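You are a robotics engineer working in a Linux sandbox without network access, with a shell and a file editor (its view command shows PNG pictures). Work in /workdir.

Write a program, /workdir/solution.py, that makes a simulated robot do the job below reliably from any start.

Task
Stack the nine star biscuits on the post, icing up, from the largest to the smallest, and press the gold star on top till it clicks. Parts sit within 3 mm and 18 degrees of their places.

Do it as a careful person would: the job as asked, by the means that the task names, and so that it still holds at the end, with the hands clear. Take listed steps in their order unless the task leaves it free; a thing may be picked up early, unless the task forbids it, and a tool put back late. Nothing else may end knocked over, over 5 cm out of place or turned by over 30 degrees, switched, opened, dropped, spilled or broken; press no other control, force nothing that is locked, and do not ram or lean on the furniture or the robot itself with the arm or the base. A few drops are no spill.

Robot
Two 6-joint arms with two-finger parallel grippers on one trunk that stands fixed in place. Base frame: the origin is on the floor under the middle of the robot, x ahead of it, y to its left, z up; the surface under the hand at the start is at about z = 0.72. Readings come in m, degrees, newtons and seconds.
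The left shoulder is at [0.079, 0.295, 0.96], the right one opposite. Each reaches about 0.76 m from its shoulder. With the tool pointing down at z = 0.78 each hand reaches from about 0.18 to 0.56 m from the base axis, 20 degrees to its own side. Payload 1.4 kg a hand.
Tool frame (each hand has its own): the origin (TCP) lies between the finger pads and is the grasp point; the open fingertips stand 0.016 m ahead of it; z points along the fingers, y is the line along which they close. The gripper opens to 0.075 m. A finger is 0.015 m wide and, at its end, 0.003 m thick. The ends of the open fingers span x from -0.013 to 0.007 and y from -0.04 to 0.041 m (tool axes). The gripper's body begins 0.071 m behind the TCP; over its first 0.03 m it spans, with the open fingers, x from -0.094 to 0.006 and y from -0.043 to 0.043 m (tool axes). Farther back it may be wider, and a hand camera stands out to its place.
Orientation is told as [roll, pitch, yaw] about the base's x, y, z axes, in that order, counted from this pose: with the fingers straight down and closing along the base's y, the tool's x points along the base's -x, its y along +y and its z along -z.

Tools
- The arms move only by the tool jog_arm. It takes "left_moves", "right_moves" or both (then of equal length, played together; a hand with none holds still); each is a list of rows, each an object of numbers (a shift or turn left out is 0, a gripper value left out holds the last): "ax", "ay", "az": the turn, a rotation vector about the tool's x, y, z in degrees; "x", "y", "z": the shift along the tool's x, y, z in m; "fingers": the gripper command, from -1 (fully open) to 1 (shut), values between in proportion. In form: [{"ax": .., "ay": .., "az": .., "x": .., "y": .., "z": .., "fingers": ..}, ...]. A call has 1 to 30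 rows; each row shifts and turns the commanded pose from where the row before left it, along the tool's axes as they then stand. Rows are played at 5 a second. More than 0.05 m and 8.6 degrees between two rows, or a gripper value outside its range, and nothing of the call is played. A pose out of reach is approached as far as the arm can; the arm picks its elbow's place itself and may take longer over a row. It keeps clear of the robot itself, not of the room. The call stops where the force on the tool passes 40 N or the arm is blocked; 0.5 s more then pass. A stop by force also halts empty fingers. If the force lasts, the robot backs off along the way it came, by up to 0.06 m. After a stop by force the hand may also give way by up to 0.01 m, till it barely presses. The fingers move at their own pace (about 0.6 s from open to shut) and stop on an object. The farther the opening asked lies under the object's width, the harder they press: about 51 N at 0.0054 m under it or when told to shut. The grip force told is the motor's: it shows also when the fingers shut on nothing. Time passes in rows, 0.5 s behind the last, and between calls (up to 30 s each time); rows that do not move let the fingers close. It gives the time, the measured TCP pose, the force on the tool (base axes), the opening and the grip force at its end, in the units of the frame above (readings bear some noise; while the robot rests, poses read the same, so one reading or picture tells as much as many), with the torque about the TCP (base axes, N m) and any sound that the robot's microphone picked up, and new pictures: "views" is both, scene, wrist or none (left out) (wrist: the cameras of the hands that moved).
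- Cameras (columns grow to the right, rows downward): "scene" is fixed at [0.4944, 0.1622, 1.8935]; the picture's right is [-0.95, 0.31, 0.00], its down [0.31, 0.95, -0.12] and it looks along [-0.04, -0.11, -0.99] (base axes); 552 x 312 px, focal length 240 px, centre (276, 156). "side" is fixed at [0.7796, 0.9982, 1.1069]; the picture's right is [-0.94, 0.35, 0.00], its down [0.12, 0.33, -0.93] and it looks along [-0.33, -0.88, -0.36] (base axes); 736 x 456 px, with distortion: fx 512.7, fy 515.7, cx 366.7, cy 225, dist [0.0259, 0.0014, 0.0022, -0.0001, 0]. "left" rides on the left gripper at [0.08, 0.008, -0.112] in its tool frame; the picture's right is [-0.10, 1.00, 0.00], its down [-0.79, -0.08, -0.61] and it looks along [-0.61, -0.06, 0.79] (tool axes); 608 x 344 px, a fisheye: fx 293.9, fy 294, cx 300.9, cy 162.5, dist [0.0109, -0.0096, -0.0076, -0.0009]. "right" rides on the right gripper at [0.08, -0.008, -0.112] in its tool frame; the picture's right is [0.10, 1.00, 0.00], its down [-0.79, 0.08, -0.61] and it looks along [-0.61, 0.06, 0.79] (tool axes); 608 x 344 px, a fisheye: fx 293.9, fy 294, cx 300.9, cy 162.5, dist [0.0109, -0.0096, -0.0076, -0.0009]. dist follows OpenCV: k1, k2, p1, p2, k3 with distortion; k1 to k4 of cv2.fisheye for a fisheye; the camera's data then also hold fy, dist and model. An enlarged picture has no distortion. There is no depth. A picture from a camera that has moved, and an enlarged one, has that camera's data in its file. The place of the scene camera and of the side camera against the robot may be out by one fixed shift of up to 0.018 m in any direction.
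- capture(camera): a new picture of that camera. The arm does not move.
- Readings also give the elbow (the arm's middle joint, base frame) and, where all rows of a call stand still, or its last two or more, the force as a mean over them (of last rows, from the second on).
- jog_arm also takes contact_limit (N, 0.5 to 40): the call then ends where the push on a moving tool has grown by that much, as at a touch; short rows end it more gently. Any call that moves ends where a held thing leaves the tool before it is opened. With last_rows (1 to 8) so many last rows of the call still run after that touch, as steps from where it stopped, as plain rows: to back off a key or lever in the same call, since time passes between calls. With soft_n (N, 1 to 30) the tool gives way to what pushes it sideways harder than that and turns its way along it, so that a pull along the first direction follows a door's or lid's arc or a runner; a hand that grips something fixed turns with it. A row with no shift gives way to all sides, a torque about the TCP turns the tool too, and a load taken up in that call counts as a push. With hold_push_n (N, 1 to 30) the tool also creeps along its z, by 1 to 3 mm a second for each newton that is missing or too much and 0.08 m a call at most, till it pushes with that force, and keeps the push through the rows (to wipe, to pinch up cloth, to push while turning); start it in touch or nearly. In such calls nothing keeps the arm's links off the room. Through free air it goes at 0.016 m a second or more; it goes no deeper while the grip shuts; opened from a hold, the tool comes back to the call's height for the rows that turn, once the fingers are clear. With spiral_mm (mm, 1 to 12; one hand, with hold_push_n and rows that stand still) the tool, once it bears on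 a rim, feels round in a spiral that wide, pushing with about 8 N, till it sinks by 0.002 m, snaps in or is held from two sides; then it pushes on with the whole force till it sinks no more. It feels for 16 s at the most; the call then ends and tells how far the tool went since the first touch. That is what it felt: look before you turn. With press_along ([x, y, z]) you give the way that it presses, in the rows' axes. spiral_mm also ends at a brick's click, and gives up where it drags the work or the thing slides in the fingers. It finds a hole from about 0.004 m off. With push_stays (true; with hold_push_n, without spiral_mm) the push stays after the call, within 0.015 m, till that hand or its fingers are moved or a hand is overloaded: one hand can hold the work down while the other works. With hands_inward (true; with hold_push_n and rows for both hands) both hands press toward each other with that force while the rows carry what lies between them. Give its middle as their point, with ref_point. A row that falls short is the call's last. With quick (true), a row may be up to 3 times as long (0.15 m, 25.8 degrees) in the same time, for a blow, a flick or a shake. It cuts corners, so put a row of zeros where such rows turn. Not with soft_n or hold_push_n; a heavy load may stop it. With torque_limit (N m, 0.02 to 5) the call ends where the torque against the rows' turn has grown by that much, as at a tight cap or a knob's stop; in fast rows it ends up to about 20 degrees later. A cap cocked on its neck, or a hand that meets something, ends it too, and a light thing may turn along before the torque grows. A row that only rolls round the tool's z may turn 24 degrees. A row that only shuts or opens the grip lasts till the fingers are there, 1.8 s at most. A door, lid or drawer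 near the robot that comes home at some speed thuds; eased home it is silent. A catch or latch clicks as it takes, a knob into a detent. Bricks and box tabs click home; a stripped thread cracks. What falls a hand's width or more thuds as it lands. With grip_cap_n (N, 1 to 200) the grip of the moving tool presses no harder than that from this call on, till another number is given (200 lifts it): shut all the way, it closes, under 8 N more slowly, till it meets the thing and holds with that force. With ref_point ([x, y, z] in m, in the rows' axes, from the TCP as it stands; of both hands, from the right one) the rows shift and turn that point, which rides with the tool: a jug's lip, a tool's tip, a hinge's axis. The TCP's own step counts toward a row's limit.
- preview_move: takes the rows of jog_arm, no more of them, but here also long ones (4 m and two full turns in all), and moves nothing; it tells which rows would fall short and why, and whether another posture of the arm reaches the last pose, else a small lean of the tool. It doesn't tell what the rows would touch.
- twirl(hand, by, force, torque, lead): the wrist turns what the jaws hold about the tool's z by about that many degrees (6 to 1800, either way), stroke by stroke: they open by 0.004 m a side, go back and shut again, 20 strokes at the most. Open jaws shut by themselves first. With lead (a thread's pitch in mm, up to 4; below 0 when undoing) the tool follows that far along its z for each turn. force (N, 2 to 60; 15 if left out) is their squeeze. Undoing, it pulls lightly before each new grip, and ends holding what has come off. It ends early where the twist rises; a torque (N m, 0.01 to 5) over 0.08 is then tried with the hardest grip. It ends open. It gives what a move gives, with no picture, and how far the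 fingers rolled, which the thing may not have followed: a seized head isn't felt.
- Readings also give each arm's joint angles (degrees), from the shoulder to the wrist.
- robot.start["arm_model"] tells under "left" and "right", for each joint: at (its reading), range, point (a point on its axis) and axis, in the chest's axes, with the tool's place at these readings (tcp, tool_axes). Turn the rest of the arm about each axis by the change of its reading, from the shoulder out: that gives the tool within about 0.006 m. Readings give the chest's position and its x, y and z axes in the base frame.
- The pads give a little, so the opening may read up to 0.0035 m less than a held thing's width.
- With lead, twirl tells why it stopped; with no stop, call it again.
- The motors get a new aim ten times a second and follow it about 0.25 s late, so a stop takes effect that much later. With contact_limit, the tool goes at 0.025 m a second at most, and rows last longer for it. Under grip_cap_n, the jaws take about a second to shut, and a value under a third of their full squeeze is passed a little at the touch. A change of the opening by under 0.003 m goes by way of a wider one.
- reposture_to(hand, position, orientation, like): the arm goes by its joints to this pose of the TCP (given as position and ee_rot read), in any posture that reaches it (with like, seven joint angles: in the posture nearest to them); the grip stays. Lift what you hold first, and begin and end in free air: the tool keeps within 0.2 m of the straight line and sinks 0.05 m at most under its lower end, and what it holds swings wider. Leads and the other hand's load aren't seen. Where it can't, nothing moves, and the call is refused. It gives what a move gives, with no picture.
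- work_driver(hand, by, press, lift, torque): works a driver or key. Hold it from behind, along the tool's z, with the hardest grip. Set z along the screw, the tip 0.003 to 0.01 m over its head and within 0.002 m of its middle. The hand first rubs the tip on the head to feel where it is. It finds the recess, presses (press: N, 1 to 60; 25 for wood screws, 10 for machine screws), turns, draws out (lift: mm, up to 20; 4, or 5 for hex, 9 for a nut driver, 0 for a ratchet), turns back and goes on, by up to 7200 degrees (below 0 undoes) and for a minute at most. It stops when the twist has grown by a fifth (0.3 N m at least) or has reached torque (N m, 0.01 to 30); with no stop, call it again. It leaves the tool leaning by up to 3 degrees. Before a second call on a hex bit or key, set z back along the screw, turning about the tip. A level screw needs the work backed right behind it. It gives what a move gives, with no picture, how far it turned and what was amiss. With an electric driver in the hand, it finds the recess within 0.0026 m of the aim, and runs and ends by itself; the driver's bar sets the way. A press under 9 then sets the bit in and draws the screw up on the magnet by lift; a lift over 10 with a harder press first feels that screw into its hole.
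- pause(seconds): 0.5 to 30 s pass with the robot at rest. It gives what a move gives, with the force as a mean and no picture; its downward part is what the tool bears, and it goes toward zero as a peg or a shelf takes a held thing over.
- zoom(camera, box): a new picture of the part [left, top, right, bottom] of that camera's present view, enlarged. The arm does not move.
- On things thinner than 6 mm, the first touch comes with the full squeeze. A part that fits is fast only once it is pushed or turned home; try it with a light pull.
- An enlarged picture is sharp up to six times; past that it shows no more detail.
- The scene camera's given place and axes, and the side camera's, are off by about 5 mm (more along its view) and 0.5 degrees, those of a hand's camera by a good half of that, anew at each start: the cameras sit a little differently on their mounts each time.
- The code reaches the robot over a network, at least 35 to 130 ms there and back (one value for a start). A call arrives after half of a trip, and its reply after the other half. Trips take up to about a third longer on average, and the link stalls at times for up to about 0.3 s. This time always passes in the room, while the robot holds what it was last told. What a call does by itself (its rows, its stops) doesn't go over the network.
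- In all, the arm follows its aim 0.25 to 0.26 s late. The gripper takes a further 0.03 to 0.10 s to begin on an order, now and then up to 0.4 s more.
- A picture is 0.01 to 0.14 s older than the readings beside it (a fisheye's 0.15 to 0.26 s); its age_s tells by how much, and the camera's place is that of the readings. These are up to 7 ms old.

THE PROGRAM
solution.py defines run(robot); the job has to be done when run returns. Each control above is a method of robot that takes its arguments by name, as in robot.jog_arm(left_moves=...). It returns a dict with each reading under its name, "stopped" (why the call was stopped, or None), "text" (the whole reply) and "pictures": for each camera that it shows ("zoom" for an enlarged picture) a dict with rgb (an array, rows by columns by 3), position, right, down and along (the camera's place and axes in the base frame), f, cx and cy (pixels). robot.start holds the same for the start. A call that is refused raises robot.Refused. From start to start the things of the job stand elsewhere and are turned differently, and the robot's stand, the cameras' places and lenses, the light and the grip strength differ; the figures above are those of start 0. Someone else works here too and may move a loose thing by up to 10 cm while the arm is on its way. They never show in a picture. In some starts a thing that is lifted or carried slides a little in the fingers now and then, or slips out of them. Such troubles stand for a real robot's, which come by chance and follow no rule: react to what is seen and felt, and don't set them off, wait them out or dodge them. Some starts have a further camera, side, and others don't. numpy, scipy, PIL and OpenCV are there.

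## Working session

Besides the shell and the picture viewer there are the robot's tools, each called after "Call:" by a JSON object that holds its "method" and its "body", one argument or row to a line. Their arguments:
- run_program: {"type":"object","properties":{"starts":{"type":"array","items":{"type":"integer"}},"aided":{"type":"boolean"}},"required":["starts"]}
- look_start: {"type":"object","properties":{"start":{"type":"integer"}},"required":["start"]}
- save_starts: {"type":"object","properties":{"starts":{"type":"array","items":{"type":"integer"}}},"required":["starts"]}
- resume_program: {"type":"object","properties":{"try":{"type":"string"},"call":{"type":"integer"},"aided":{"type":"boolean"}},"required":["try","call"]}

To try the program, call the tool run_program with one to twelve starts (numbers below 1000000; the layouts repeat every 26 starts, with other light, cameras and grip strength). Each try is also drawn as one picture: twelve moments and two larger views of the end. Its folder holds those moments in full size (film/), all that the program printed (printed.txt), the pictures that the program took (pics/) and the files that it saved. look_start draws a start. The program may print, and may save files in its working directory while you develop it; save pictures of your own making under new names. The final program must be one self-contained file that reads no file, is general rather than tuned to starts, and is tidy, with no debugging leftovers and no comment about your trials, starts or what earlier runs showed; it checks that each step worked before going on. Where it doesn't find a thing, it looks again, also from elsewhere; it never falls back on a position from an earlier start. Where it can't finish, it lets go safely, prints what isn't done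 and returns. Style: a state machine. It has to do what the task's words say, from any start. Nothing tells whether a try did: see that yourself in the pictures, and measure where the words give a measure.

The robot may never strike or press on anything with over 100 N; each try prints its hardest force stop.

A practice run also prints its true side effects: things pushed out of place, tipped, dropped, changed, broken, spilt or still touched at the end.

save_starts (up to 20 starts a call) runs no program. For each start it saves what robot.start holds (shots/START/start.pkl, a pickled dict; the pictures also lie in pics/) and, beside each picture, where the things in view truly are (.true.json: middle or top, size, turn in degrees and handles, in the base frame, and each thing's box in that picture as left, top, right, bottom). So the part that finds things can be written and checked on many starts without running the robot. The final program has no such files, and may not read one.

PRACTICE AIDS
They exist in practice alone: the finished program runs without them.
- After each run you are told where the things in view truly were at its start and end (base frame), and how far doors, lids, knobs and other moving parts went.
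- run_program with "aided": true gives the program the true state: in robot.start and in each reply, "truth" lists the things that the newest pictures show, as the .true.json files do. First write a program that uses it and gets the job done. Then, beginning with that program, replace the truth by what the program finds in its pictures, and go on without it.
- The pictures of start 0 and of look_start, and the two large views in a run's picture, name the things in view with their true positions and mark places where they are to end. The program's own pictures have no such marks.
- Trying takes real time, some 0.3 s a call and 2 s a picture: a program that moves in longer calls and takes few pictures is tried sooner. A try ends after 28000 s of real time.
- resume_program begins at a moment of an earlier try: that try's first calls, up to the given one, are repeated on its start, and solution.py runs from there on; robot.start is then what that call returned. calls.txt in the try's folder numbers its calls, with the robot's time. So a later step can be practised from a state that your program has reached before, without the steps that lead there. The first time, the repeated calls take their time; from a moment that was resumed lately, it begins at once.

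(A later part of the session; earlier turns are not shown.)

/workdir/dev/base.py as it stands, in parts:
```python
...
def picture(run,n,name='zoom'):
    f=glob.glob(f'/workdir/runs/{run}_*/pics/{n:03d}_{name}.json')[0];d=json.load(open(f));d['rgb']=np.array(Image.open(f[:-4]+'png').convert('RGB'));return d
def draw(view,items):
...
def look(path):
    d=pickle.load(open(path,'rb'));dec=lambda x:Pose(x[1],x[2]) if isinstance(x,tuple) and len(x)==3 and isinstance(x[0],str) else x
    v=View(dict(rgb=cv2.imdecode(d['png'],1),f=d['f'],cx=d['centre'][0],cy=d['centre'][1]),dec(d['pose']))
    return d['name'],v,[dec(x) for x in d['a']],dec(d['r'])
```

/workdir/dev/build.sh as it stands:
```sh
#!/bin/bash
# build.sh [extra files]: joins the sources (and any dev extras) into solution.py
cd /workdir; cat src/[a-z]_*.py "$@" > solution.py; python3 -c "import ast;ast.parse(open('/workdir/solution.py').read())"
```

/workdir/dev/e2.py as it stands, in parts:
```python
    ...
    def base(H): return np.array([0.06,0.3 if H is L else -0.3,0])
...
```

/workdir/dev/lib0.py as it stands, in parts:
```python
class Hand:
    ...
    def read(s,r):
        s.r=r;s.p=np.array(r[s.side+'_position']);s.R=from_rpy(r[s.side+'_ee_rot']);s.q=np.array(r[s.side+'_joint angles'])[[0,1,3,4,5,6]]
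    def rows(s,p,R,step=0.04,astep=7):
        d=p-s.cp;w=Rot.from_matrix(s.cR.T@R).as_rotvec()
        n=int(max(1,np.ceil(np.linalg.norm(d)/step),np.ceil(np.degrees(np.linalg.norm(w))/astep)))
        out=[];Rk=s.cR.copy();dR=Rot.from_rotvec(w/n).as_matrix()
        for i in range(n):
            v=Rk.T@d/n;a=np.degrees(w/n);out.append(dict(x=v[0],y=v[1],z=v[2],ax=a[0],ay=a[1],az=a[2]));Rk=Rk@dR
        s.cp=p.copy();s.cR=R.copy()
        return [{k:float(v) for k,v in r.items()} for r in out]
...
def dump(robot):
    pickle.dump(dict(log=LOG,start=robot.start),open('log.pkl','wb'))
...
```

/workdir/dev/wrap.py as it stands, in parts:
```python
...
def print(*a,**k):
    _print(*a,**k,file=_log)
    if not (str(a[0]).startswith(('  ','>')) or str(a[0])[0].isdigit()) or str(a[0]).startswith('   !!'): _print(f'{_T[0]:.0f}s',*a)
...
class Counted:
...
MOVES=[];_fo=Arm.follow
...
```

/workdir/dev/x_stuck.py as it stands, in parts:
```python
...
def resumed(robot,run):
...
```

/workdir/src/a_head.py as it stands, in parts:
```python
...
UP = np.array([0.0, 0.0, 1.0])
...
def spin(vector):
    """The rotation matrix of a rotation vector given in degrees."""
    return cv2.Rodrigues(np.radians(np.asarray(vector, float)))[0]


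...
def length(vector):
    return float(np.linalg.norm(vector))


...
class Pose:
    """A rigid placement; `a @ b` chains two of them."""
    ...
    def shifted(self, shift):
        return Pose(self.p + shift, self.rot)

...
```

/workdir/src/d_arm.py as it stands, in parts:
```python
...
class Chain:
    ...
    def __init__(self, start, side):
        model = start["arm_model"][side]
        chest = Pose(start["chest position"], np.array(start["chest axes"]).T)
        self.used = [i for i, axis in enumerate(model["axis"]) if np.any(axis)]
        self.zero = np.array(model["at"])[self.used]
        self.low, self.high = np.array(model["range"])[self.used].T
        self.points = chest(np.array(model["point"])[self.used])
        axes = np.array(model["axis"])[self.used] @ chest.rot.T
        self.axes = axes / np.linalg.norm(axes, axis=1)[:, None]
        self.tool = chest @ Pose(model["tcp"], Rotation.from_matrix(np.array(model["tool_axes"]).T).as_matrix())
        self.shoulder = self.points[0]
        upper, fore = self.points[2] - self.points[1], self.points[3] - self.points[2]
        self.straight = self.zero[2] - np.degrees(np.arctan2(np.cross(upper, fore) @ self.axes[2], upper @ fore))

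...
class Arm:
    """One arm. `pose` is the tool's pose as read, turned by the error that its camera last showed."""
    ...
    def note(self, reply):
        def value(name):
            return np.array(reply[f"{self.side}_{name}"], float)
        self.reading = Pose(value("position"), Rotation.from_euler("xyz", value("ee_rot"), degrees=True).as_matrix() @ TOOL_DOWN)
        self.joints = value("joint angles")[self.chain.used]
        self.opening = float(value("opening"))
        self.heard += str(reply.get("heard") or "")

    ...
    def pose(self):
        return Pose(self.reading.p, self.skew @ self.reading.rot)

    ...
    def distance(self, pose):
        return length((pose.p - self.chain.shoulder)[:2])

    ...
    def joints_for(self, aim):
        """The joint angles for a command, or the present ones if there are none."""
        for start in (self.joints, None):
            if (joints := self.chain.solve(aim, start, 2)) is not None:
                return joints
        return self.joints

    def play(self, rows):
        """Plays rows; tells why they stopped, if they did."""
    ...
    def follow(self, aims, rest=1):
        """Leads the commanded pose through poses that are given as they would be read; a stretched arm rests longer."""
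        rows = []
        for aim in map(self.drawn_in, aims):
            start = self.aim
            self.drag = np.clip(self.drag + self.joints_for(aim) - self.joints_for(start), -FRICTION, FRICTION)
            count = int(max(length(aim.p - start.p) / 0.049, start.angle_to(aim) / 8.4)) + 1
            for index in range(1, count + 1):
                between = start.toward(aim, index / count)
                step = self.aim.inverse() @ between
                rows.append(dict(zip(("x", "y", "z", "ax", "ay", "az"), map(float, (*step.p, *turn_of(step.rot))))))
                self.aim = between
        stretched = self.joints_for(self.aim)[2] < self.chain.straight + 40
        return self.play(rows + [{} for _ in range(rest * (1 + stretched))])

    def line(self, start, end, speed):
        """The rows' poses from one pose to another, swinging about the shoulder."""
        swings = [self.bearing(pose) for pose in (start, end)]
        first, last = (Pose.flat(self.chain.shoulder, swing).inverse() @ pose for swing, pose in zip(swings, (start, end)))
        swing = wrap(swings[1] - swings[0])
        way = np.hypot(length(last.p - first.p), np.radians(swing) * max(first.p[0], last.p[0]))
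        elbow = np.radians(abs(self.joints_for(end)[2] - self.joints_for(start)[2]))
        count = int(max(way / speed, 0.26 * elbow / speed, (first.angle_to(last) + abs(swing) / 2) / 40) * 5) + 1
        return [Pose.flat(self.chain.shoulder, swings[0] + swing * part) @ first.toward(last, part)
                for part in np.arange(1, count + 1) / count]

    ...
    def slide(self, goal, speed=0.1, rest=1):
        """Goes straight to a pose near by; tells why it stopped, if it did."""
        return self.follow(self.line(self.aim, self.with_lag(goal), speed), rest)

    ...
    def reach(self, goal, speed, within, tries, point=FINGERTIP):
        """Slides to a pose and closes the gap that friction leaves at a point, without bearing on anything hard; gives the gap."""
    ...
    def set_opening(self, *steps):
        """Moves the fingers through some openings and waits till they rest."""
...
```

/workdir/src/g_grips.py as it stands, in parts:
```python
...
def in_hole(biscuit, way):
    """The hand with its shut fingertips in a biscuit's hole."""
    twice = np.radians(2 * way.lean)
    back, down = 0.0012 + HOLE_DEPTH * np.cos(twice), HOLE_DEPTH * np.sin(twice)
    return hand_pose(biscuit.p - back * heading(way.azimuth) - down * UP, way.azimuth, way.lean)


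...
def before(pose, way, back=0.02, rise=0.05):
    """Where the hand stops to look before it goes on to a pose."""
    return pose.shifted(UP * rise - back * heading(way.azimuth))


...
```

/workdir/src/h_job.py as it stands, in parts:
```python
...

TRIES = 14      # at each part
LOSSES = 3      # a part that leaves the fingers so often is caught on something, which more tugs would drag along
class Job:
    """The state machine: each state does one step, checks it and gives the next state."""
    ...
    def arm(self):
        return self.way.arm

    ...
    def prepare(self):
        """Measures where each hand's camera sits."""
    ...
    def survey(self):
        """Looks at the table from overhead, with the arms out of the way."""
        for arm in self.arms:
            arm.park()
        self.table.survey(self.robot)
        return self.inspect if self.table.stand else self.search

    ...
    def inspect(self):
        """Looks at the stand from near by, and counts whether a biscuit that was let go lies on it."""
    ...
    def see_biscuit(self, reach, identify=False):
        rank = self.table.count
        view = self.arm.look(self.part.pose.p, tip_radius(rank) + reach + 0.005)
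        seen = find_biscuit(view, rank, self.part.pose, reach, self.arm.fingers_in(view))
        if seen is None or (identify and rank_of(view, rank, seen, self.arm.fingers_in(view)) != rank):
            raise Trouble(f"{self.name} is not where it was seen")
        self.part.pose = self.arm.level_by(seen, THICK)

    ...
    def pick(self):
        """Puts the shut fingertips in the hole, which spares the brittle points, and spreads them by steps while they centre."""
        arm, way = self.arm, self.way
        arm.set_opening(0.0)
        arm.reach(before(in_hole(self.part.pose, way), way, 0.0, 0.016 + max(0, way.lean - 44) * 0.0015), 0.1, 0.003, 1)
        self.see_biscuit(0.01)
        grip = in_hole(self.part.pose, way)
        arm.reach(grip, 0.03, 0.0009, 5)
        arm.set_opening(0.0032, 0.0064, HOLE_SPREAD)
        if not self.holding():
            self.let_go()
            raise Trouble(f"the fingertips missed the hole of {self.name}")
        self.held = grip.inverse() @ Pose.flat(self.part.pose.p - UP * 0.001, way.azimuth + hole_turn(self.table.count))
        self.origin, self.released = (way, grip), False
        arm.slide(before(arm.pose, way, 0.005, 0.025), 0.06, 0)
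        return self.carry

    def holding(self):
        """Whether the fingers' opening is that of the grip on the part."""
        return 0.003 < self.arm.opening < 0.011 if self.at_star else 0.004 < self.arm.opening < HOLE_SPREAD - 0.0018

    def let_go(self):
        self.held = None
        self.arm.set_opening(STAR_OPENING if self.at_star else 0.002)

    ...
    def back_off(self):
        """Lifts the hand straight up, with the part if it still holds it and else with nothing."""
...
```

View /workdir/dev/m.png

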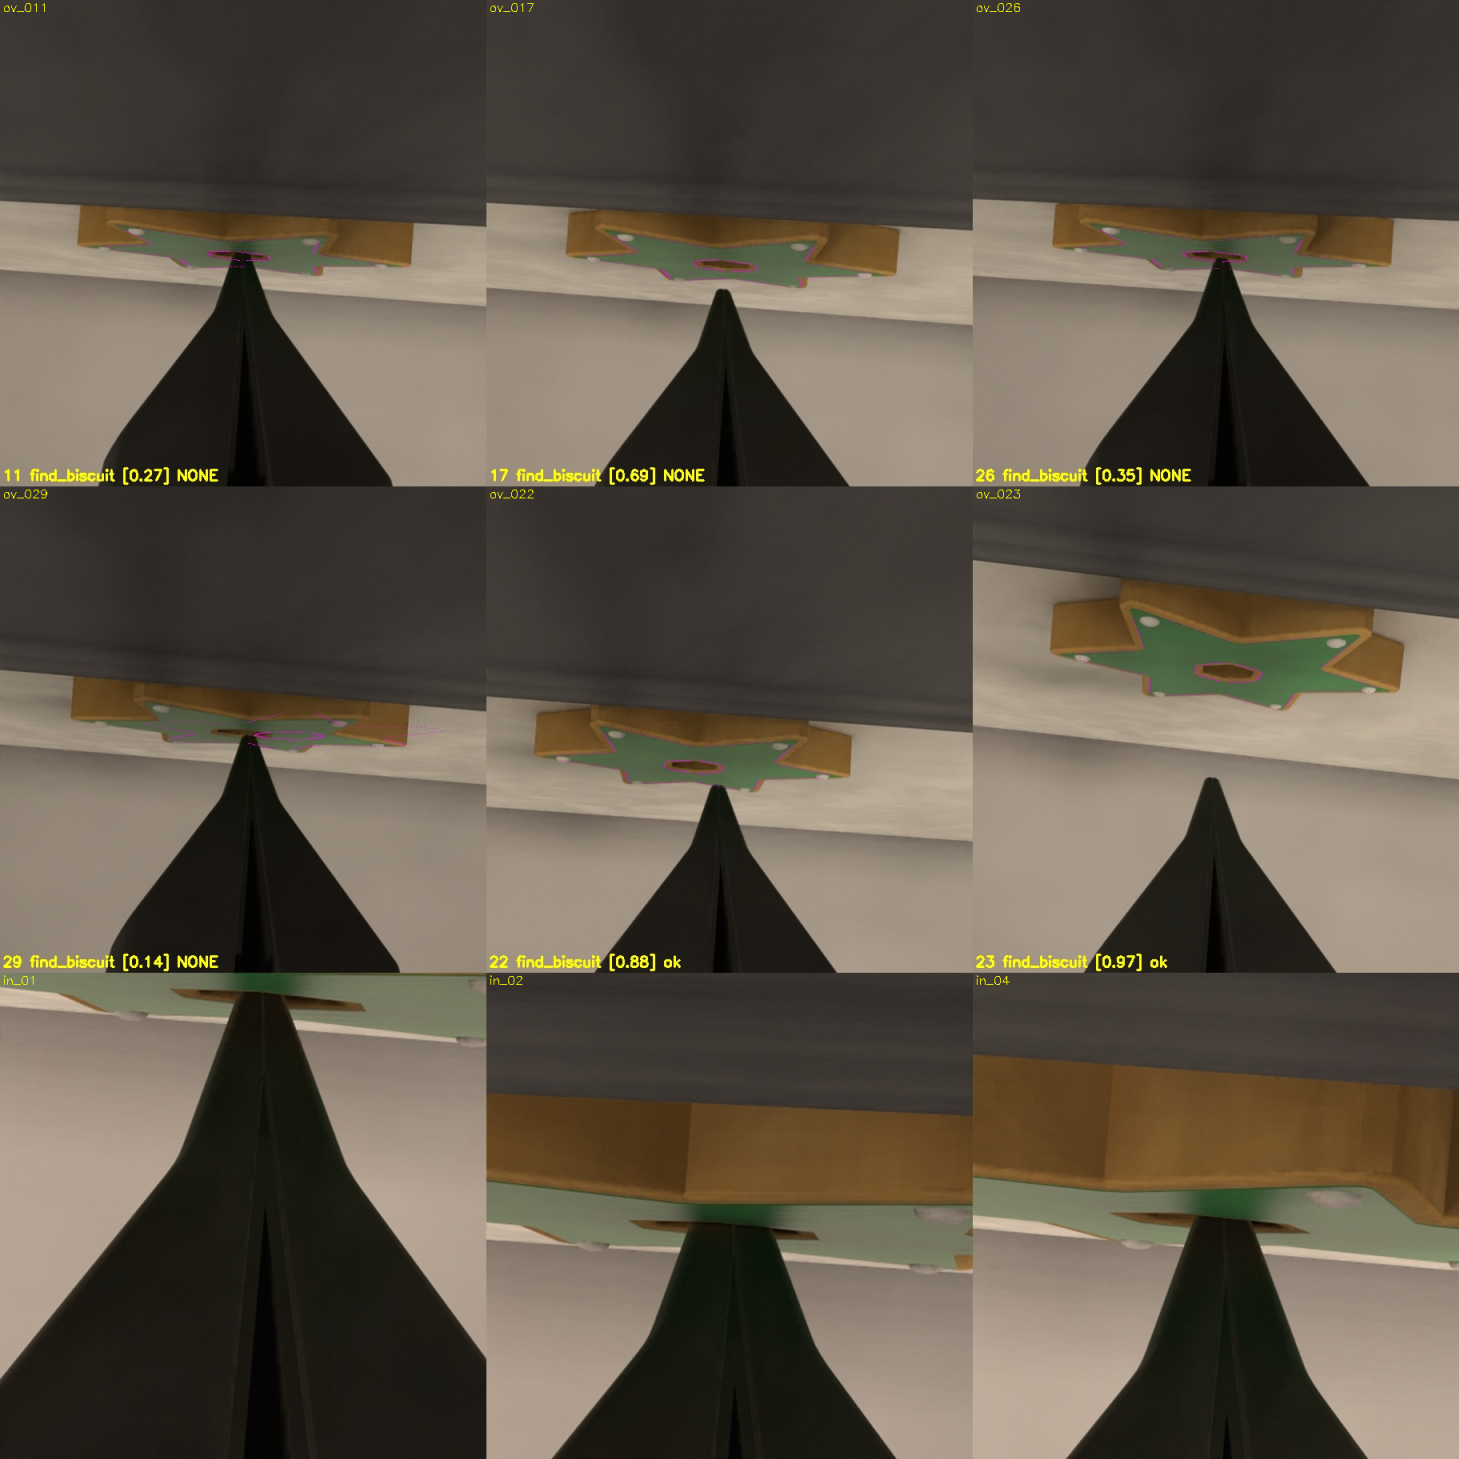

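```bash
cd /workdir; ls runs/046_start80/pics | sed -n 1,6p; cat runs/046_start80/pics/$(ls runs/046_start80/pics | grep zoom.json | tail -1); sed -n 100,122p runs/046_start80/calls.txt; cat > /tmp/p4.py <<'E'
import sys;exec(open('/workdir/dev/base.py').read())
d='/workdir/runs/'+sys.argv[1]
J=[json.load(open(f)) for f in sorted(glob.glob(d+'/pics/*_zoom.json'))]
for n in range(int(sys.argv[2]),int(sys.argv[3])):
    name,v,a,r=look(f'{d}/look_{n:03d}.pkl')
    j=min(J,key=lambda j:abs(j['f']-v.f)*0.01+length(np.array(j['position'])-v.pose.p)+10*(np.array(Image.open(sorted(glob.glob(d+'/pics/*_zoom.png'))[J.index(j)]).convert('RGB'))[:5,:5]!=v.rgb[:5,:5]).any())
    g=[x for x in a if isinstance(x,Pose)][0]
    print(n,'cam json',np.array(j['position'])*1000,'believed-json',(v.pose.p-j['position'])*1000,'age',j.get('age_s'),'biscuit',r and r.p*1000)
E
python3 /tmp/p4.py 046_start80 9 36
```

```text
000_left.json
000_left.png
000_right.json
000_right.png
000_scene.json
000_scene.png
{"position": [0.6034, -0.4857, 0.757], "right": [-0.1121, 0.981, -0.1582], "down": [-0.092, 0.1483, 0.9847], "along": [0.9894, 0.1249, 0.0737], "f": 1935.8, "cx": 268.8, "cy": 470.8, "age_s": 0.22}100 135.3 s jog_arm
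101 137.1 s jog_arm
102 138.3 s jog_arm
103 139.4 s jog_arm
104 141.0 s jog_arm
105 143.2 s jog_arm
106 143.2 s zoom
107 144.5 s jog_arm
108 146.2 s jog_arm
109 146.3 s zoom
110 148.7 s jog_arm
111 149.9 s jog_arm
112 149.9 s zoom
113 153.4 s jog_arm
114 154.7 s jog_arm
115 155.9 s jog_arm
116 156.0 s zoom
117 159.7 s jog_arm
118 160.5 s jog_arm
119 162.3 s jog_arm
120 163.6 s jog_arm
121 164.8 s jog_arm
122 166.2 s jog_arm
9 cam json [ 575.6 -464.3  809.5] believed-json [ 1.1 -1.3  8.4] age 0.242 biscuit [ 745.1 -468.9  752.6]
10 cam json [ 598.2 -469.4  784.1] believed-json [ 1.1 -1.   9.1] age 0.229 biscuit [ 748.2 -469.5  752.6]
11 cam json [ 598.5 -468.7  762.8] believed-json [ 1.6 -0.9  9.4] age 0.229 biscuit None
12 cam json [ 584.  -466.4  813.4] believed-json [ 1.  -0.9  9.3] age 0.236 biscuit [ 740.5 -469.9  746.2]
13 cam json [ 598.  -469.6  781.3] believed-json [ 0.8 -1.   7.5] age 0.22 biscuit [ 747.8 -471.7  752.9]
14 cam json [ 601.6 -471.3  768.5] believed-json [ 0.8 -1.   9.4] age 0.229 biscuit [ 748.5 -472.5  752.3]
15 cam json [ 584.6 -468.5  810.6] believed-json [ 1.2 -0.7  9.3] age 0.232 biscuit [ 744.6 -473.3  753. ]
16 cam json [ 602.6 -478.   786.6] believed-json [ 1.  -0.4  9.2] age 0.216 biscuit [ 747.1 -474.7  753.2]
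17 cam json [ 602.4 -479.2  767.3] believed-json [ 1.  -0.5  8.8] age 0.225 biscuit None
18 cam json [ 584.1 -476.7  816.3] believed-json [ 1.  -0.8  8.8] age 0.234 biscuit [ 744.3 -473.2  753. ]
19 cam json [ 599.3 -477.8  785.2] believed-json [ 1.  -0.9  9.3] age 0.239 biscuit [ 747.3 -471.8  752.9]
20 cam json [ 601.2 -477.7  767.9] believed-json [ 0.9 -0.5  9.4] age 0.231 biscuit [ 747.9 -471.5  752.5]
21 cam json [ 584.3 -473.8  813.5] believed-json [ 1.1 -0.9  8.9] age 0.22 biscuit [ 743.5 -471.4  753. ]
22 cam json [ 599.2 -494.8  788. ] believed-json [ 1.4 -0.5  7.8] age 0.213 biscuit [ 757.9 -476.4  771.2]
23 cam json [ 613.3 -499.8  782. ] believed-json [ 0.5 -0.1 13.9] age 0.222 biscuit [ 750.3 -474.7  752.8]
24 cam json [ 590.1 -499.2  811.1] believed-json [ 1.4 -0.5  8.3] age 0.217 biscuit [ 742.7 -473.8  751.2]
25 cam json [ 595.8 -471.7  781.5] believed-json [ 1.3 -1.4  9.3] age 0.234 biscuit [ 744.9 -471.   752.5]
26 cam json [ 595.  -466.8  764.1] believed-json [ 1.3 -0.9  9.7] age 0.223 biscuit None
27 cam json [ 579.6 -465.   811.4] believed-json [ 0.9 -0.9  9.4] age 0.227 biscuit [ 741.7 -472.7  753.2]
28 cam json [ 602.2 -497.4  791.4] believed-json [ 1.1 -0.6  7.7] age 0.229 biscuit [ 746.8 -475.5  753.2]
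29 cam json [ 598.9 -498.5  762.9] believed-json [ 1.5 -0.9  7.9] age 0.237 biscuit None
30 cam json [ 584.  -498.4  815.2] believed-json [ 2.1 -1.   9.4] age 0.232 biscuit [ 736.7 -472.2  745. ]
31 cam json [ 596.4 -496.1  780.6] believed-json [ 1.3 -0.6  5.4] age 0.24 biscuit [ 747.1 -471.4  752.3]
32 cam json [ 601.3 -495.4  769.9] believed-json [ 1.4 -0.7  8.1] age 0.236 biscuit [ 749.1 -472.6  751.8]
33 cam json [ 585.8 -495.6  811.7] believed-json [ 1.3 -0.7  8.3] age 0.22 biscuit [ 742.8 -472.4  752.8]
34 cam json [ 603.2 -495.5  787.9] believed-json [ 1.1 -0.2  8.2] age 0.23 biscuit [ 746.6 -470.   752.8]
35 cam json [ 599.6 -491.8  764.1] believed-json [ 1.6 -0.9  8.3] age 0.241 biscuit None
```

```bash
cd /workdir; cat > dev/x7.py <<'E'
def run(robot):
    robot=resumed(robot,'')
    a=Arm(robot,'right');a.aim=a.reading
    hi=Pose((0.716,-0.4578,0.847),a.reading.rot);lo=hi.shifted(np.array([0.028,-0.002,-0.024]));lo2=lo.shifted(-UP*0.026)
    a.reach(hi,0.05,0.002,2)
    def watch(l,g):
        o=[(a.reading.p-g.p)*1000];t=_T[0]
        for i in range(3):
            a.note(robot.capture(camera='right') if i==0 else robot.pause(seconds=0.5));o.append((a.reading.p-g.p)*1000)
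        _print(l,f'{t-t0:.1f}s',*[x[[0,2]] for x in o],a.joints[1:4])
    for sp in (0.1,0.05,0.025):
        for l,g in (('lo',lo),('lo2',lo2),('hi',hi)):
            t0=_T[0];a.slide(g,sp);watch(f'{sp} {l}',g)
E
dev/build.sh dev/wrap.py dev/x_stuck.py dev/x7.py
```

```text
(no output)
```

Call:
{"method": "resume_program", "body": {
  "try": "039_start28",
  "call": 188
}}

```text
start 28: the program crashed; ended at 315 s after 8 calls; force stops 0; side effects: none; picture: runs/047_start28/film.png
truly, at the start (base frame, m): iced star biscuit middle [0.673, -0.073, 0.726], turned -47.0 degrees; iced star biscuit middle [0.545, 0.36, 0.73], turned -32.0 degrees; iced star biscuit middle [0.548, 0.108, 0.73], turned 163.0 degrees; iced star biscuit middle [0.767, -0.49, 0.726], turned -10.0 degrees; iced star biscuit middle [0.289, -0.311, 0.726], turned -123.0 degrees; iced star biscuit middle [0.319, 0.024, 0.726], turned -96.0 degrees; iced star biscuit middle [0.591, 0.225, 0.73], turned 102.0 degrees; iced star biscuit middle [0.518, -0.222, 0.73], turned -109.0 degrees; iced star biscuit middle [0.399, 0.158, 0.726], turned 34.0 degrees; gold star finial middle [0.535, -0.448, 0.747], turned -31.0 degrees; biscuit tree stand middle [0.52, -0.07, 0.79], turned -90.0 degrees; baking sheet middle [0.582, 0.241, 0.724], turned -91.0 degrees; baking sheet middle [0.594, -0.357, 0.724], turned -83.0 degrees
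truly, at the end (base frame, m): iced star biscuit middle [0.52, -0.07, 0.742], turned -31.0 degrees; iced star biscuit middle [0.52, -0.07, 0.754], turned -89.0 degrees; iced star biscuit middle [0.52, -0.07, 0.766], turned 148.0 degrees; iced star biscuit middle [0.75, -0.456, 0.726], turned 6.0 degrees; iced star biscuit middle [0.289, -0.311, 0.726], turned -123.0 degrees; iced star biscuit middle [0.319, 0.024, 0.726], turned -96.0 degrees; iced star biscuit middle [0.591, 0.225, 0.73], turned 102.0 degrees; iced star biscuit middle [0.516, -0.221, 0.73], turned -110.0 degrees; iced star biscuit middle [0.399, 0.158, 0.726], turned 34.0 degrees; gold star finial middle [0.529, -0.448, 0.747], turned -32.0 degrees; baking sheet middle [0.589, -0.357, 0.724], turned -84.0 degrees; biscuit tree stand middle [0.52, -0.07, 0.79], turned -90.0 degrees
Traceback (most recent call last):
  File "solution.py", line 1697, in run
    t0=_T[0];a.slide(g,sp);watch(f'{sp} {l}',g)
                           ~~~~~^^^^^^^^^^^^^^^
  File "solution.py", line 1693, in watch
    a.note(robot.capture(camera='right') if i==0 else robot.pause(seconds=0.5));o.append((a.reading.p-g.p)*1000)
    ~~~~~~^^^^^^^^^^^^^^^^^^^^^^^^^^^^^^^^^^^^^^^^^^^^^^^^^^^^^^^^^^^^^^^^^^^^^
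  File "solution.py", line 1611, in _n2
    _note(self,reply);_T[0]=reply.get('t',0);self.reply=reply
    ~~~~~^^^^^^^^^^^^
  File "solution.py", line 539, in note
    self.reading = Pose(value("position"), Rotation.from_euler("xyz", value("ee_rot"), degrees=True).as_matrix() @ TOOL_DOWN)
                        ~~~~~^^^^^^^^^^^^
  File "solution.py", line 538, in value
    return np.array(reply[f"{self.side}_{name}"], float)
                    ~~~~~^^^^^^^^^^^^^^^^^^^^^^^
KeyError: 'right_position'
```

```bash
cd /workdir; sed -i "s/robot.capture(camera='right') if i==0 else robot.pause(seconds=0.5)/robot.pause(seconds=0.5)/; s/range(3):/range(4):/" dev/x7.py; dev/build.sh dev/wrap.py dev/x_stuck.py dev/x7.py
```

```text
(no output)
```

Call:
{"method": "resume_program", "body": {
  "try": "039_start28",
  "call": 188
}}

```text
start 28: the program ran to its end; ended at 379 s after 51 calls; force stops 0; side effects: none; picture: runs/048_start28/film.png
truly, at the start (base frame, m): iced star biscuit middle [0.673, -0.073, 0.726], turned -47.0 degrees; iced star biscuit middle [0.545, 0.36, 0.73], turned -32.0 degrees; iced star biscuit middle [0.548, 0.108, 0.73], turned 163.0 degrees; iced star biscuit middle [0.767, -0.49, 0.726], turned -10.0 degrees; iced star biscuit middle [0.289, -0.311, 0.726], turned -123.0 degrees; iced star biscuit middle [0.319, 0.024, 0.726], turned -96.0 degrees; iced star biscuit middle [0.591, 0.225, 0.73], turned 102.0 degrees; iced star biscuit middle [0.518, -0.222, 0.73], turned -109.0 degrees; iced star biscuit middle [0.399, 0.158, 0.726], turned 34.0 degrees; gold star finial middle [0.535, -0.448, 0.747], turned -31.0 degrees; biscuit tree stand middle [0.52, -0.07, 0.79], turned -90.0 degrees; baking sheet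 middle [0.582, 0.241, 0.724], turned -91.0 degrees; baking sheet middle [0.594, -0.357, 0.724], turned -83.0 degrees
truly, at the end (base frame, m): iced star biscuit middle [0.52, -0.07, 0.742], turned -31.0 degrees; iced star biscuit middle [0.52, -0.07, 0.754], turned -89.0 degrees; iced star biscuit middle [0.52, -0.07, 0.766], turned 148.0 degrees; iced star biscuit middle [0.75, -0.456, 0.726], turned 6.0 degrees; iced star biscuit middle [0.289, -0.311, 0.726], turned -123.0 degrees; iced star biscuit middle [0.319, 0.024, 0.726], turned -96.0 degrees; iced star biscuit middle [0.591, 0.225, 0.73], turned 102.0 degrees; iced star biscuit middle [0.516, -0.221, 0.73], turned -110.0 degrees; iced star biscuit middle [0.399, 0.158, 0.726], turned 34.0 degrees; gold star finial middle [0.529, -0.448, 0.747], turned -32.0 degrees; baking sheet middle [0.589, -0.357, 0.724], turned -84.0 degrees; biscuit tree stand middle [0.52, -0.07, 0.79], turned -90.0 degrees
0.1 lo 2.2s [-4.  -4.3] [-1.8  0.1] [-1.7  0.2] [-1.7  0.3] [-1.6  0.4] [76.5 33.5 14.4]
0.1 lo2 1.5s [ 1.1 -1. ] [ 1.2 -0.9] [ 1.3 -0.7] [ 1.4 -0.6] [ 1.5 -0.5] [80.9 30.7 12.9]
0.1 hi 2.2s [-0.3  0.5] [0.8 2.7] [-1.1 -0.8] [-1.2 -0.9] [-1.2 -0.9] [63.3 54.2  7.4]
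0.05 lo 3.3s [-2.4 -2.8] [-1.9 -1.4] [-1.8 -1.2] [-1.8 -1.1] [-1.7 -1. ] [76.2 34.5 13.6]
0.05 lo2 1.6s [2.8 9.8] [2.8 9.7] [2.8 9.7] [2.7 9.6] [2.7 9.5] [79.1 32.6 11.7]
0.05 hi 2.9s [-0.2 -5.7] [-0.2 -5.8] [-0.3 -5.8] [-0.4 -5.9] [-1.3 -7.8] [64.  54.3  6.7]
0.025 lo 5.3s [-0.7  4.9] [-0.7  5. ] [-0.6  5.1] [-0.5  5.2] [-0.5  5.3] [75.7 34.3 13.6]
0.025 lo2 2.4s [-1.6 -0.7] [-1.5 -0.5] [-1.5 -0.5] [-1.4 -0.5] [-1.4 -0.5] [79.6 32.9 12.3]
0.025 hi 5.0s [-1.1 -4.7] [-1.1 -4.7] [-1.2 -4.7] [-1.2 -4.7] [-1.2 -4.7] [63.7 54.1  7.1]
```

```bash
cd /workdir; python3 - <<'E'
p='src/d_arm.py';s=open(p).read()
s=s.replace('''        """Leads the commanded pose through poses that are given as they would be read; a stretched arm rests longer."""''','''        """Leads the commanded pose through poses that are given as they would be read, and rests for some rows."""''')
s=s.replace('''        stretched = self.joints_for(self.aim)[2] < self.chain.straight + 40
        return self.play(rows + [{} for _ in range(rest * (1 + stretched))])
''','''        stopped = self.play(rows + [{} for _ in range(rest)])
        if rest and self.joints[2] < self.chain.straight + 40:
            self.steady()
        return stopped

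    def steady(self):
        """Waits till the arm has stopped swaying, as it does for a while when it is stretched."""
        for _ in range(4):
            last = self.reading.p
            self.play([{}])
            if length(self.reading.p - last) < 0.001:
                break
''')
s=s.replace("count = int(max(way / speed, 0.26 * elbow / speed,","count = int(max(way / speed, 0.26 * elbow / speed,")
open(p,'w').write(s)
p='src/h_job.py';s=open(p).read()
old=s[s.index("        arm.reach(before(in_hole(self.part.pose, way), way, 0.0, 0.016 + max"):s.index("        arm.set_opening(0.0032")]
new='''        for rise, speed in ((0.03, 0.05), (0.019, 0.04)) if way.lean > 44 else ((0.016, 0.1),):
            arm.reach(before(in_hole(self.part.pose, way), way, 0.0, rise), speed, 0.003, 2 if way.lean > 44 else 1)
            self.see_biscuit(0.01)
        grip = in_hole(self.part.pose, way)
        arm.reach(before(grip, way, -0.0003 * max(0, way.lean - 42), 0.0), 0.03, 0.0009, 5)
'''
s=s.replace(old,new).replace("TRIES = 14 ","TRIES = 22 ")
open(p,'w').write(s)
E
cat > dev/x6.py <<'E'
def run(robot):
    J=Job(Counted(robot));J.prepare();J.survey();J.inspect()
    out=open('stress.txt','w',buffering=1);tot=[0,0,0]
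    allb=list(J.table.biscuits)
    J.part=max(allb,key=lambda p:min(a.distance(p.pose) for a in J.arms));J.table.next_part=lambda:J.part
    J.table.count=int(round(J.part.rank))
    s=J.choose;sp=Arm.set_opening;last={}
    def so(a,*st):
        p0=a.pose.p;lag=a.aim.p-a.reading.p;sp(a,*st);fr=spin(-UP*J.way.azimuth)
        if len(st)>1: last.update(h=a.pose,d=np.round(fr@(a.pose.p-p0)*1000,1),lag=np.round(fr@lag*1000,1),o=round(a.opening*1000,1))
    Arm.set_opening=so
    try:
      for cyc in range(8):
        try:
            J.tries=0
            while s not in (J.pick,J.give_up): s=s()
            s=J.approach;arm,way=J.arm,J.way;tot[0]+=1;last.clear();o2=None
            J.pick();tot[1]+=1;arm.steady();tot[2]+=J.holding();o2=arm.opening
            arm.reach(last['h'].shifted(UP*0.001),0.03,0.002,2);J.let_go()
            arm.slide(arm.pose.shifted(UP*0.03),0.06)
        except Trouble as e:
            print('   trouble',e);J.back_off();s=J.choose
        last.pop('h',0);_print(J.way.lean,round(J.arm.distance(J.part.pose),3),last,o2,file=out)
    finally: pickle.dump((MOVES,{}),open('moves.pkl','wb'))
    print('result',tot)
E
dev/build.sh dev/wrap.py dev/x6.py
```

```text
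(no output)
```

Call:
{"method": "run_program", "body": {
  "starts": [28,54,2,36,67]
}}

```text
start 28: the program ran to its end; ended at 532 s after 432 calls; force stops 0; side effects: none; picture: runs/049_start28/film.png
truly, at the start (base frame, m): iced star biscuit middle [0.673, -0.073, 0.726], turned -47.0 degrees; iced star biscuit middle [0.545, 0.36, 0.73], turned -32.0 degrees; iced star biscuit middle [0.548, 0.108, 0.73], turned 163.0 degrees; iced star biscuit middle [0.767, -0.49, 0.726], turned -10.0 degrees; iced star biscuit middle [0.289, -0.311, 0.726], turned -123.0 degrees; iced star biscuit middle [0.319, 0.024, 0.726], turned -96.0 degrees; iced star biscuit middle [0.591, 0.225, 0.73], turned 102.0 degrees; iced star biscuit middle [0.518, -0.222, 0.73], turned -109.0 degrees; iced star biscuit middle [0.399, 0.158, 0.726], turned 34.0 degrees; gold star finial middle [0.535, -0.448, 0.747], turned -31.0 degrees; biscuit tree stand middle [0.52, -0.07, 0.79], turned -90.0 degrees; baking sheet middle [0.582, 0.241, 0.724], turned -91.0 degrees; baking sheet middle [0.594, -0.357, 0.724], turned -83.0 degrees
truly, at the end (base frame, m): iced star biscuit middle [0.673, -0.073, 0.726], turned -47.0 degrees; iced star biscuit middle [0.545, 0.36, 0.73], turned -32.0 degrees; iced star biscuit middle [0.548, 0.108, 0.73], turned 163.0 degrees; iced star biscuit middle [0.764, -0.4, 0.726], turned -8.0 degrees; iced star biscuit middle [0.289, -0.311, 0.726], turned -123.0 degrees; iced star biscuit middle [0.319, 0.024, 0.726], turned -96.0 degrees; iced star biscuit middle [0.591, 0.225, 0.73], turned 102.0 degrees; iced star biscuit middle [0.514, -0.22, 0.73], turned -112.0 degrees; iced star biscuit middle [0.399, 0.158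, 0.726], turned 34.0 degrees; gold star finial middle [0.522, -0.447, 0.747], turned -33.0 degrees; baking sheet middle [0.584, -0.358, 0.724], turned -86.0 degrees; biscuit tree stand middle [0.52, -0.07, 0.79], turned -90.0 degrees
532s result [8, 7, 7]

start 54: the program ran to its end; ended at 712 s after 575 calls; force stops 0; side effects: none; picture: runs/049_start54/film.png
truly, at the start (base frame, m): iced star biscuit middle [0.673, -0.073, 0.726], turned -47.0 degrees; iced star biscuit middle [0.545, 0.36, 0.73], turned -32.0 degrees; iced star biscuit middle [0.548, 0.108, 0.73], turned 163.0 degrees; iced star biscuit middle [0.767, -0.49, 0.726], turned -10.0 degrees; iced star biscuit middle [0.289, -0.311, 0.726], turned -123.0 degrees; iced star biscuit middle [0.319, 0.024, 0.726], turned -96.0 degrees; iced star biscuit middle [0.591, 0.225, 0.73], turned 102.0 degrees; iced star biscuit middle [0.518, -0.222, 0.73], turned -109.0 degrees; iced star biscuit middle [0.399, 0.158, 0.726], turned 34.0 degrees; gold star finial middle [0.535, -0.448, 0.747], turned -31.0 degrees; biscuit tree stand middle [0.52, -0.07, 0.79], turned -90.0 degrees; baking sheet middle [0.594, -0.357, 0.724], turned -83.0 degrees
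truly, at the end (base frame, m): iced star biscuit middle [0.673, -0.073, 0.726], turned -47.0 degrees; iced star biscuit middle [0.545, 0.36, 0.73], turned -32.0 degrees; iced star biscuit middle [0.548, 0.108, 0.73], turned 163.0 degrees; iced star biscuit middle [0.759, -0.376, 0.726], turned 167.0 degrees; iced star biscuit middle [0.289, -0.311, 0.726], turned -123.0 degrees; iced star biscuit middle [0.319, 0.024, 0.726], turned -96.0 degrees; iced star biscuit middle [0.591, 0.225, 0.73], turned 102.0 degrees; iced star biscuit middle [0.517, -0.221, 0.73], turned -110.0 degrees; iced star biscuit middle [0.399, 0.158, 0.726], turned 34.0 degrees; gold star finial middle [0.533, -0.447, 0.747], turned -32.0 degrees; baking sheet middle [0.592, -0.356, 0.724], turned -84.0 degrees; biscuit tree stand middle [0.52, -0.07, 0.79], turned -90.0 degrees
335s    !! None stopped in row 1 (right hand): the arm was blocked; the commanded pose is now the measured one
712s result [8, 5, 5]

start 2: the program ran to its end; ended at 528 s after 428 calls; force stops 0; side effects: none; picture: runs/049_start2/film.png
truly, at the start (base frame, m): iced star biscuit middle [0.673, -0.073, 0.726], turned -47.0 degrees; iced star biscuit middle [0.545, 0.36, 0.73], turned -32.0 degrees; iced star biscuit middle [0.548, 0.108, 0.73], turned 163.0 degrees; iced star biscuit middle [0.767, -0.49, 0.726], turned -10.0 degrees; iced star biscuit middle [0.289, -0.311, 0.726], turned -123.0 degrees; iced star biscuit middle [0.319, 0.024, 0.726], turned -96.0 degrees; iced star biscuit middle [0.591, 0.225, 0.73], turned 102.0 degrees; iced star biscuit middle [0.518, -0.222, 0.73], turned -109.0 degrees; iced star biscuit middle [0.399, 0.158, 0.726], turned 34.0 degrees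; gold star finial middle [0.535, -0.448, 0.747], turned -31.0 degrees; biscuit tree stand middle [0.52, -0.07, 0.79], turned -90.0 degrees; baking sheet middle [0.582, 0.241, 0.724], turned -91.0 degrees; baking sheet middle [0.594, -0.357, 0.724], turned -83.0 degrees
truly, at the end (base frame, m): iced star biscuit middle [0.673, -0.073, 0.726], turned -47.0 degrees; iced star biscuit middle [0.545, 0.36, 0.73], turned -32.0 degrees; iced star biscuit middle [0.548, 0.108, 0.73], turned 163.0 degrees; iced star biscuit middle [0.754, -0.41, 0.726], turned 29.0 degrees; iced star biscuit middle [0.289, -0.311, 0.726], turned -123.0 degrees; iced star biscuit middle [0.319, 0.024, 0.726], turned -96.0 degrees; iced star biscuit middle [0.591, 0.225, 0.73], turned 102.0 degrees; iced star biscuit middle [0.515, -0.22, 0.73], turned -111.0 degrees; iced star biscuit middle [0.399, 0.158, 0.726], turned 34.0 degrees; gold star finial middle [0.524, -0.447, 0.747], turned -33.0 degrees; baking sheet middle [0.586, -0.357, 0.724], turned -85.0 degrees; biscuit tree stand middle [0.52, -0.07, 0.79], turned -90.0 degrees
528s result [8, 6, 5]

start 36: the program ran to its end; ended at 731 s after 615 calls; force stops 0; side effects: none; picture: runs/049_start36/film.png
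truly, at the start (base frame, m): iced star biscuit middle [0.688, 0.025, 0.726], turned -24.0 degrees; iced star biscuit middle [0.481, 0.474, 0.73], turned -31.0 degrees; iced star biscuit middle [0.563, 0.257, 0.73], turned -71.0 degrees; iced star biscuit middle [0.616, -0.154, 0.73], turned -39.0 degrees; iced star biscuit middle [0.508, -0.332, 0.73], turned -39.0 degrees; iced star biscuit middle [0.373, 0.277, 0.726], turned 51.0 degrees; iced star biscuit middle [0.759, 0.224, 0.726], turned -147.0 degrees; iced star biscuit middle [0.503, -0.096, 0.73], turned 154.0 degrees; iced star biscuit middle [0.372, 0.082, 0.726], turned -4.0 degrees; gold star finial middle [0.295, -0.1, 0.743], turned 66.0 degrees; biscuit tree stand middle [0.47, 0.08, 0.79], turned -90.0 degrees; baking sheet middle [0.52, 0.355, 0.724], turned -90.0 degrees; baking sheet middle [0.564, -0.203, 0.724], turned -92.0 degrees
truly, at the end (base frame, m): iced star biscuit middle [0.688, 0.025, 0.726], turned -24.0 degrees; iced star biscuit middle [0.481, 0.474, 0.73], turned -31.0 degrees; iced star biscuit middle [0.557, 0.259, 0.73], turned -81.0 degrees; iced star biscuit middle [0.616, -0.154, 0.73], turned -39.0 degrees; iced star biscuit middle [0.508, -0.332, 0.73], turned -39.0 degrees; iced star biscuit middle [0.373, 0.277, 0.726], turned 51.0 degrees; iced star biscuit middle [0.731, 0.187, 0.726], turned 161.0 degrees; iced star biscuit middle [0.503, -0.096, 0.73], turned 154.0 degrees; iced star biscuit middle [0.372, 0.082, 0.726], turned -4.0 degrees; gold star finial middle [0.295, -0.1, 0.743], turned 66.0 degrees; baking sheet middle [0.52, 0.355, 0.724], turned -90.0 degrees; biscuit tree stand middle [0.47, 0.08, 0.79], turned -90.0 degrees; baking sheet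 middle [0.564, -0.203, 0.724], turned -92.0 degrees
731s result [8, 4, 4]

start 67: the program ran to its end; ended at 372 s after 319 calls; force stops 0; side effects: none; picture: runs/049_start67/film.png
truly, at the start (base frame, m): iced star biscuit middle [0.505, -0.237, 0.73], turned -88.0 degrees; iced star biscuit middle [0.349, 0.388, 0.73], turned -9.0 degrees; iced star biscuit middle [0.45, 0.169, 0.73], turned 19.0 degrees; iced star biscuit middle [0.48, -0.399, 0.73], turned 168.0 degrees; iced star biscuit middle [0.346, -0.443, 0.73], turned -56.0 degrees; iced star biscuit middle [0.61, -0.039, 0.726], turned 88.0 degrees; iced star biscuit middle [0.47, 0.338, 0.73], turned -42.0 degrees; iced star biscuit middle [0.381, -0.334, 0.73], turned -75.0 degrees; iced star biscuit middle [0.768, 0.206, 0.726], turned -8.0 degrees; gold star finial middle [0.661, -0.53, 0.743], turned 18.0 degrees; baking sheet middle [0.435, -0.335, 0.724], turned -108.0 degrees; baking sheet middle [0.429, 0.292, 0.724], turned -68.0 degrees; biscuit tree stand middle [0.47, -0.02, 0.79], turned -90.0 degrees
truly, at the end (base frame, m): iced star biscuit middle [0.505, -0.237, 0.73], turned -88.0 degrees; iced star biscuit middle [0.349, 0.388, 0.73], turned -9.0 degrees; iced star biscuit middle [0.45, 0.169, 0.73], turned 19.0 degrees; iced star biscuit middle [0.48, -0.399, 0.73], turned 168.0 degrees; iced star biscuit middle [0.346, -0.443, 0.73], turned -56.0 degrees; iced star biscuit middle [0.61, -0.039, 0.726], turned 88.0 degrees; iced star biscuit middle [0.47, 0.338, 0.73], turned -42.0 degrees; iced star biscuit middle [0.381, -0.334, 0.73], turned -75.0 degrees; iced star biscuit middle [0.748, 0.204, 0.726], turned -10.0 degrees; gold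 star finial middle [0.661, -0.53, 0.743], turned 18.0 degrees; baking sheet middle [0.429, 0.292, 0.724], turned -68.0 degrees; biscuit tree stand middle [0.47, -0.02, 0.79], turned -90.0 degrees
372s result [8, 8, 8]
```

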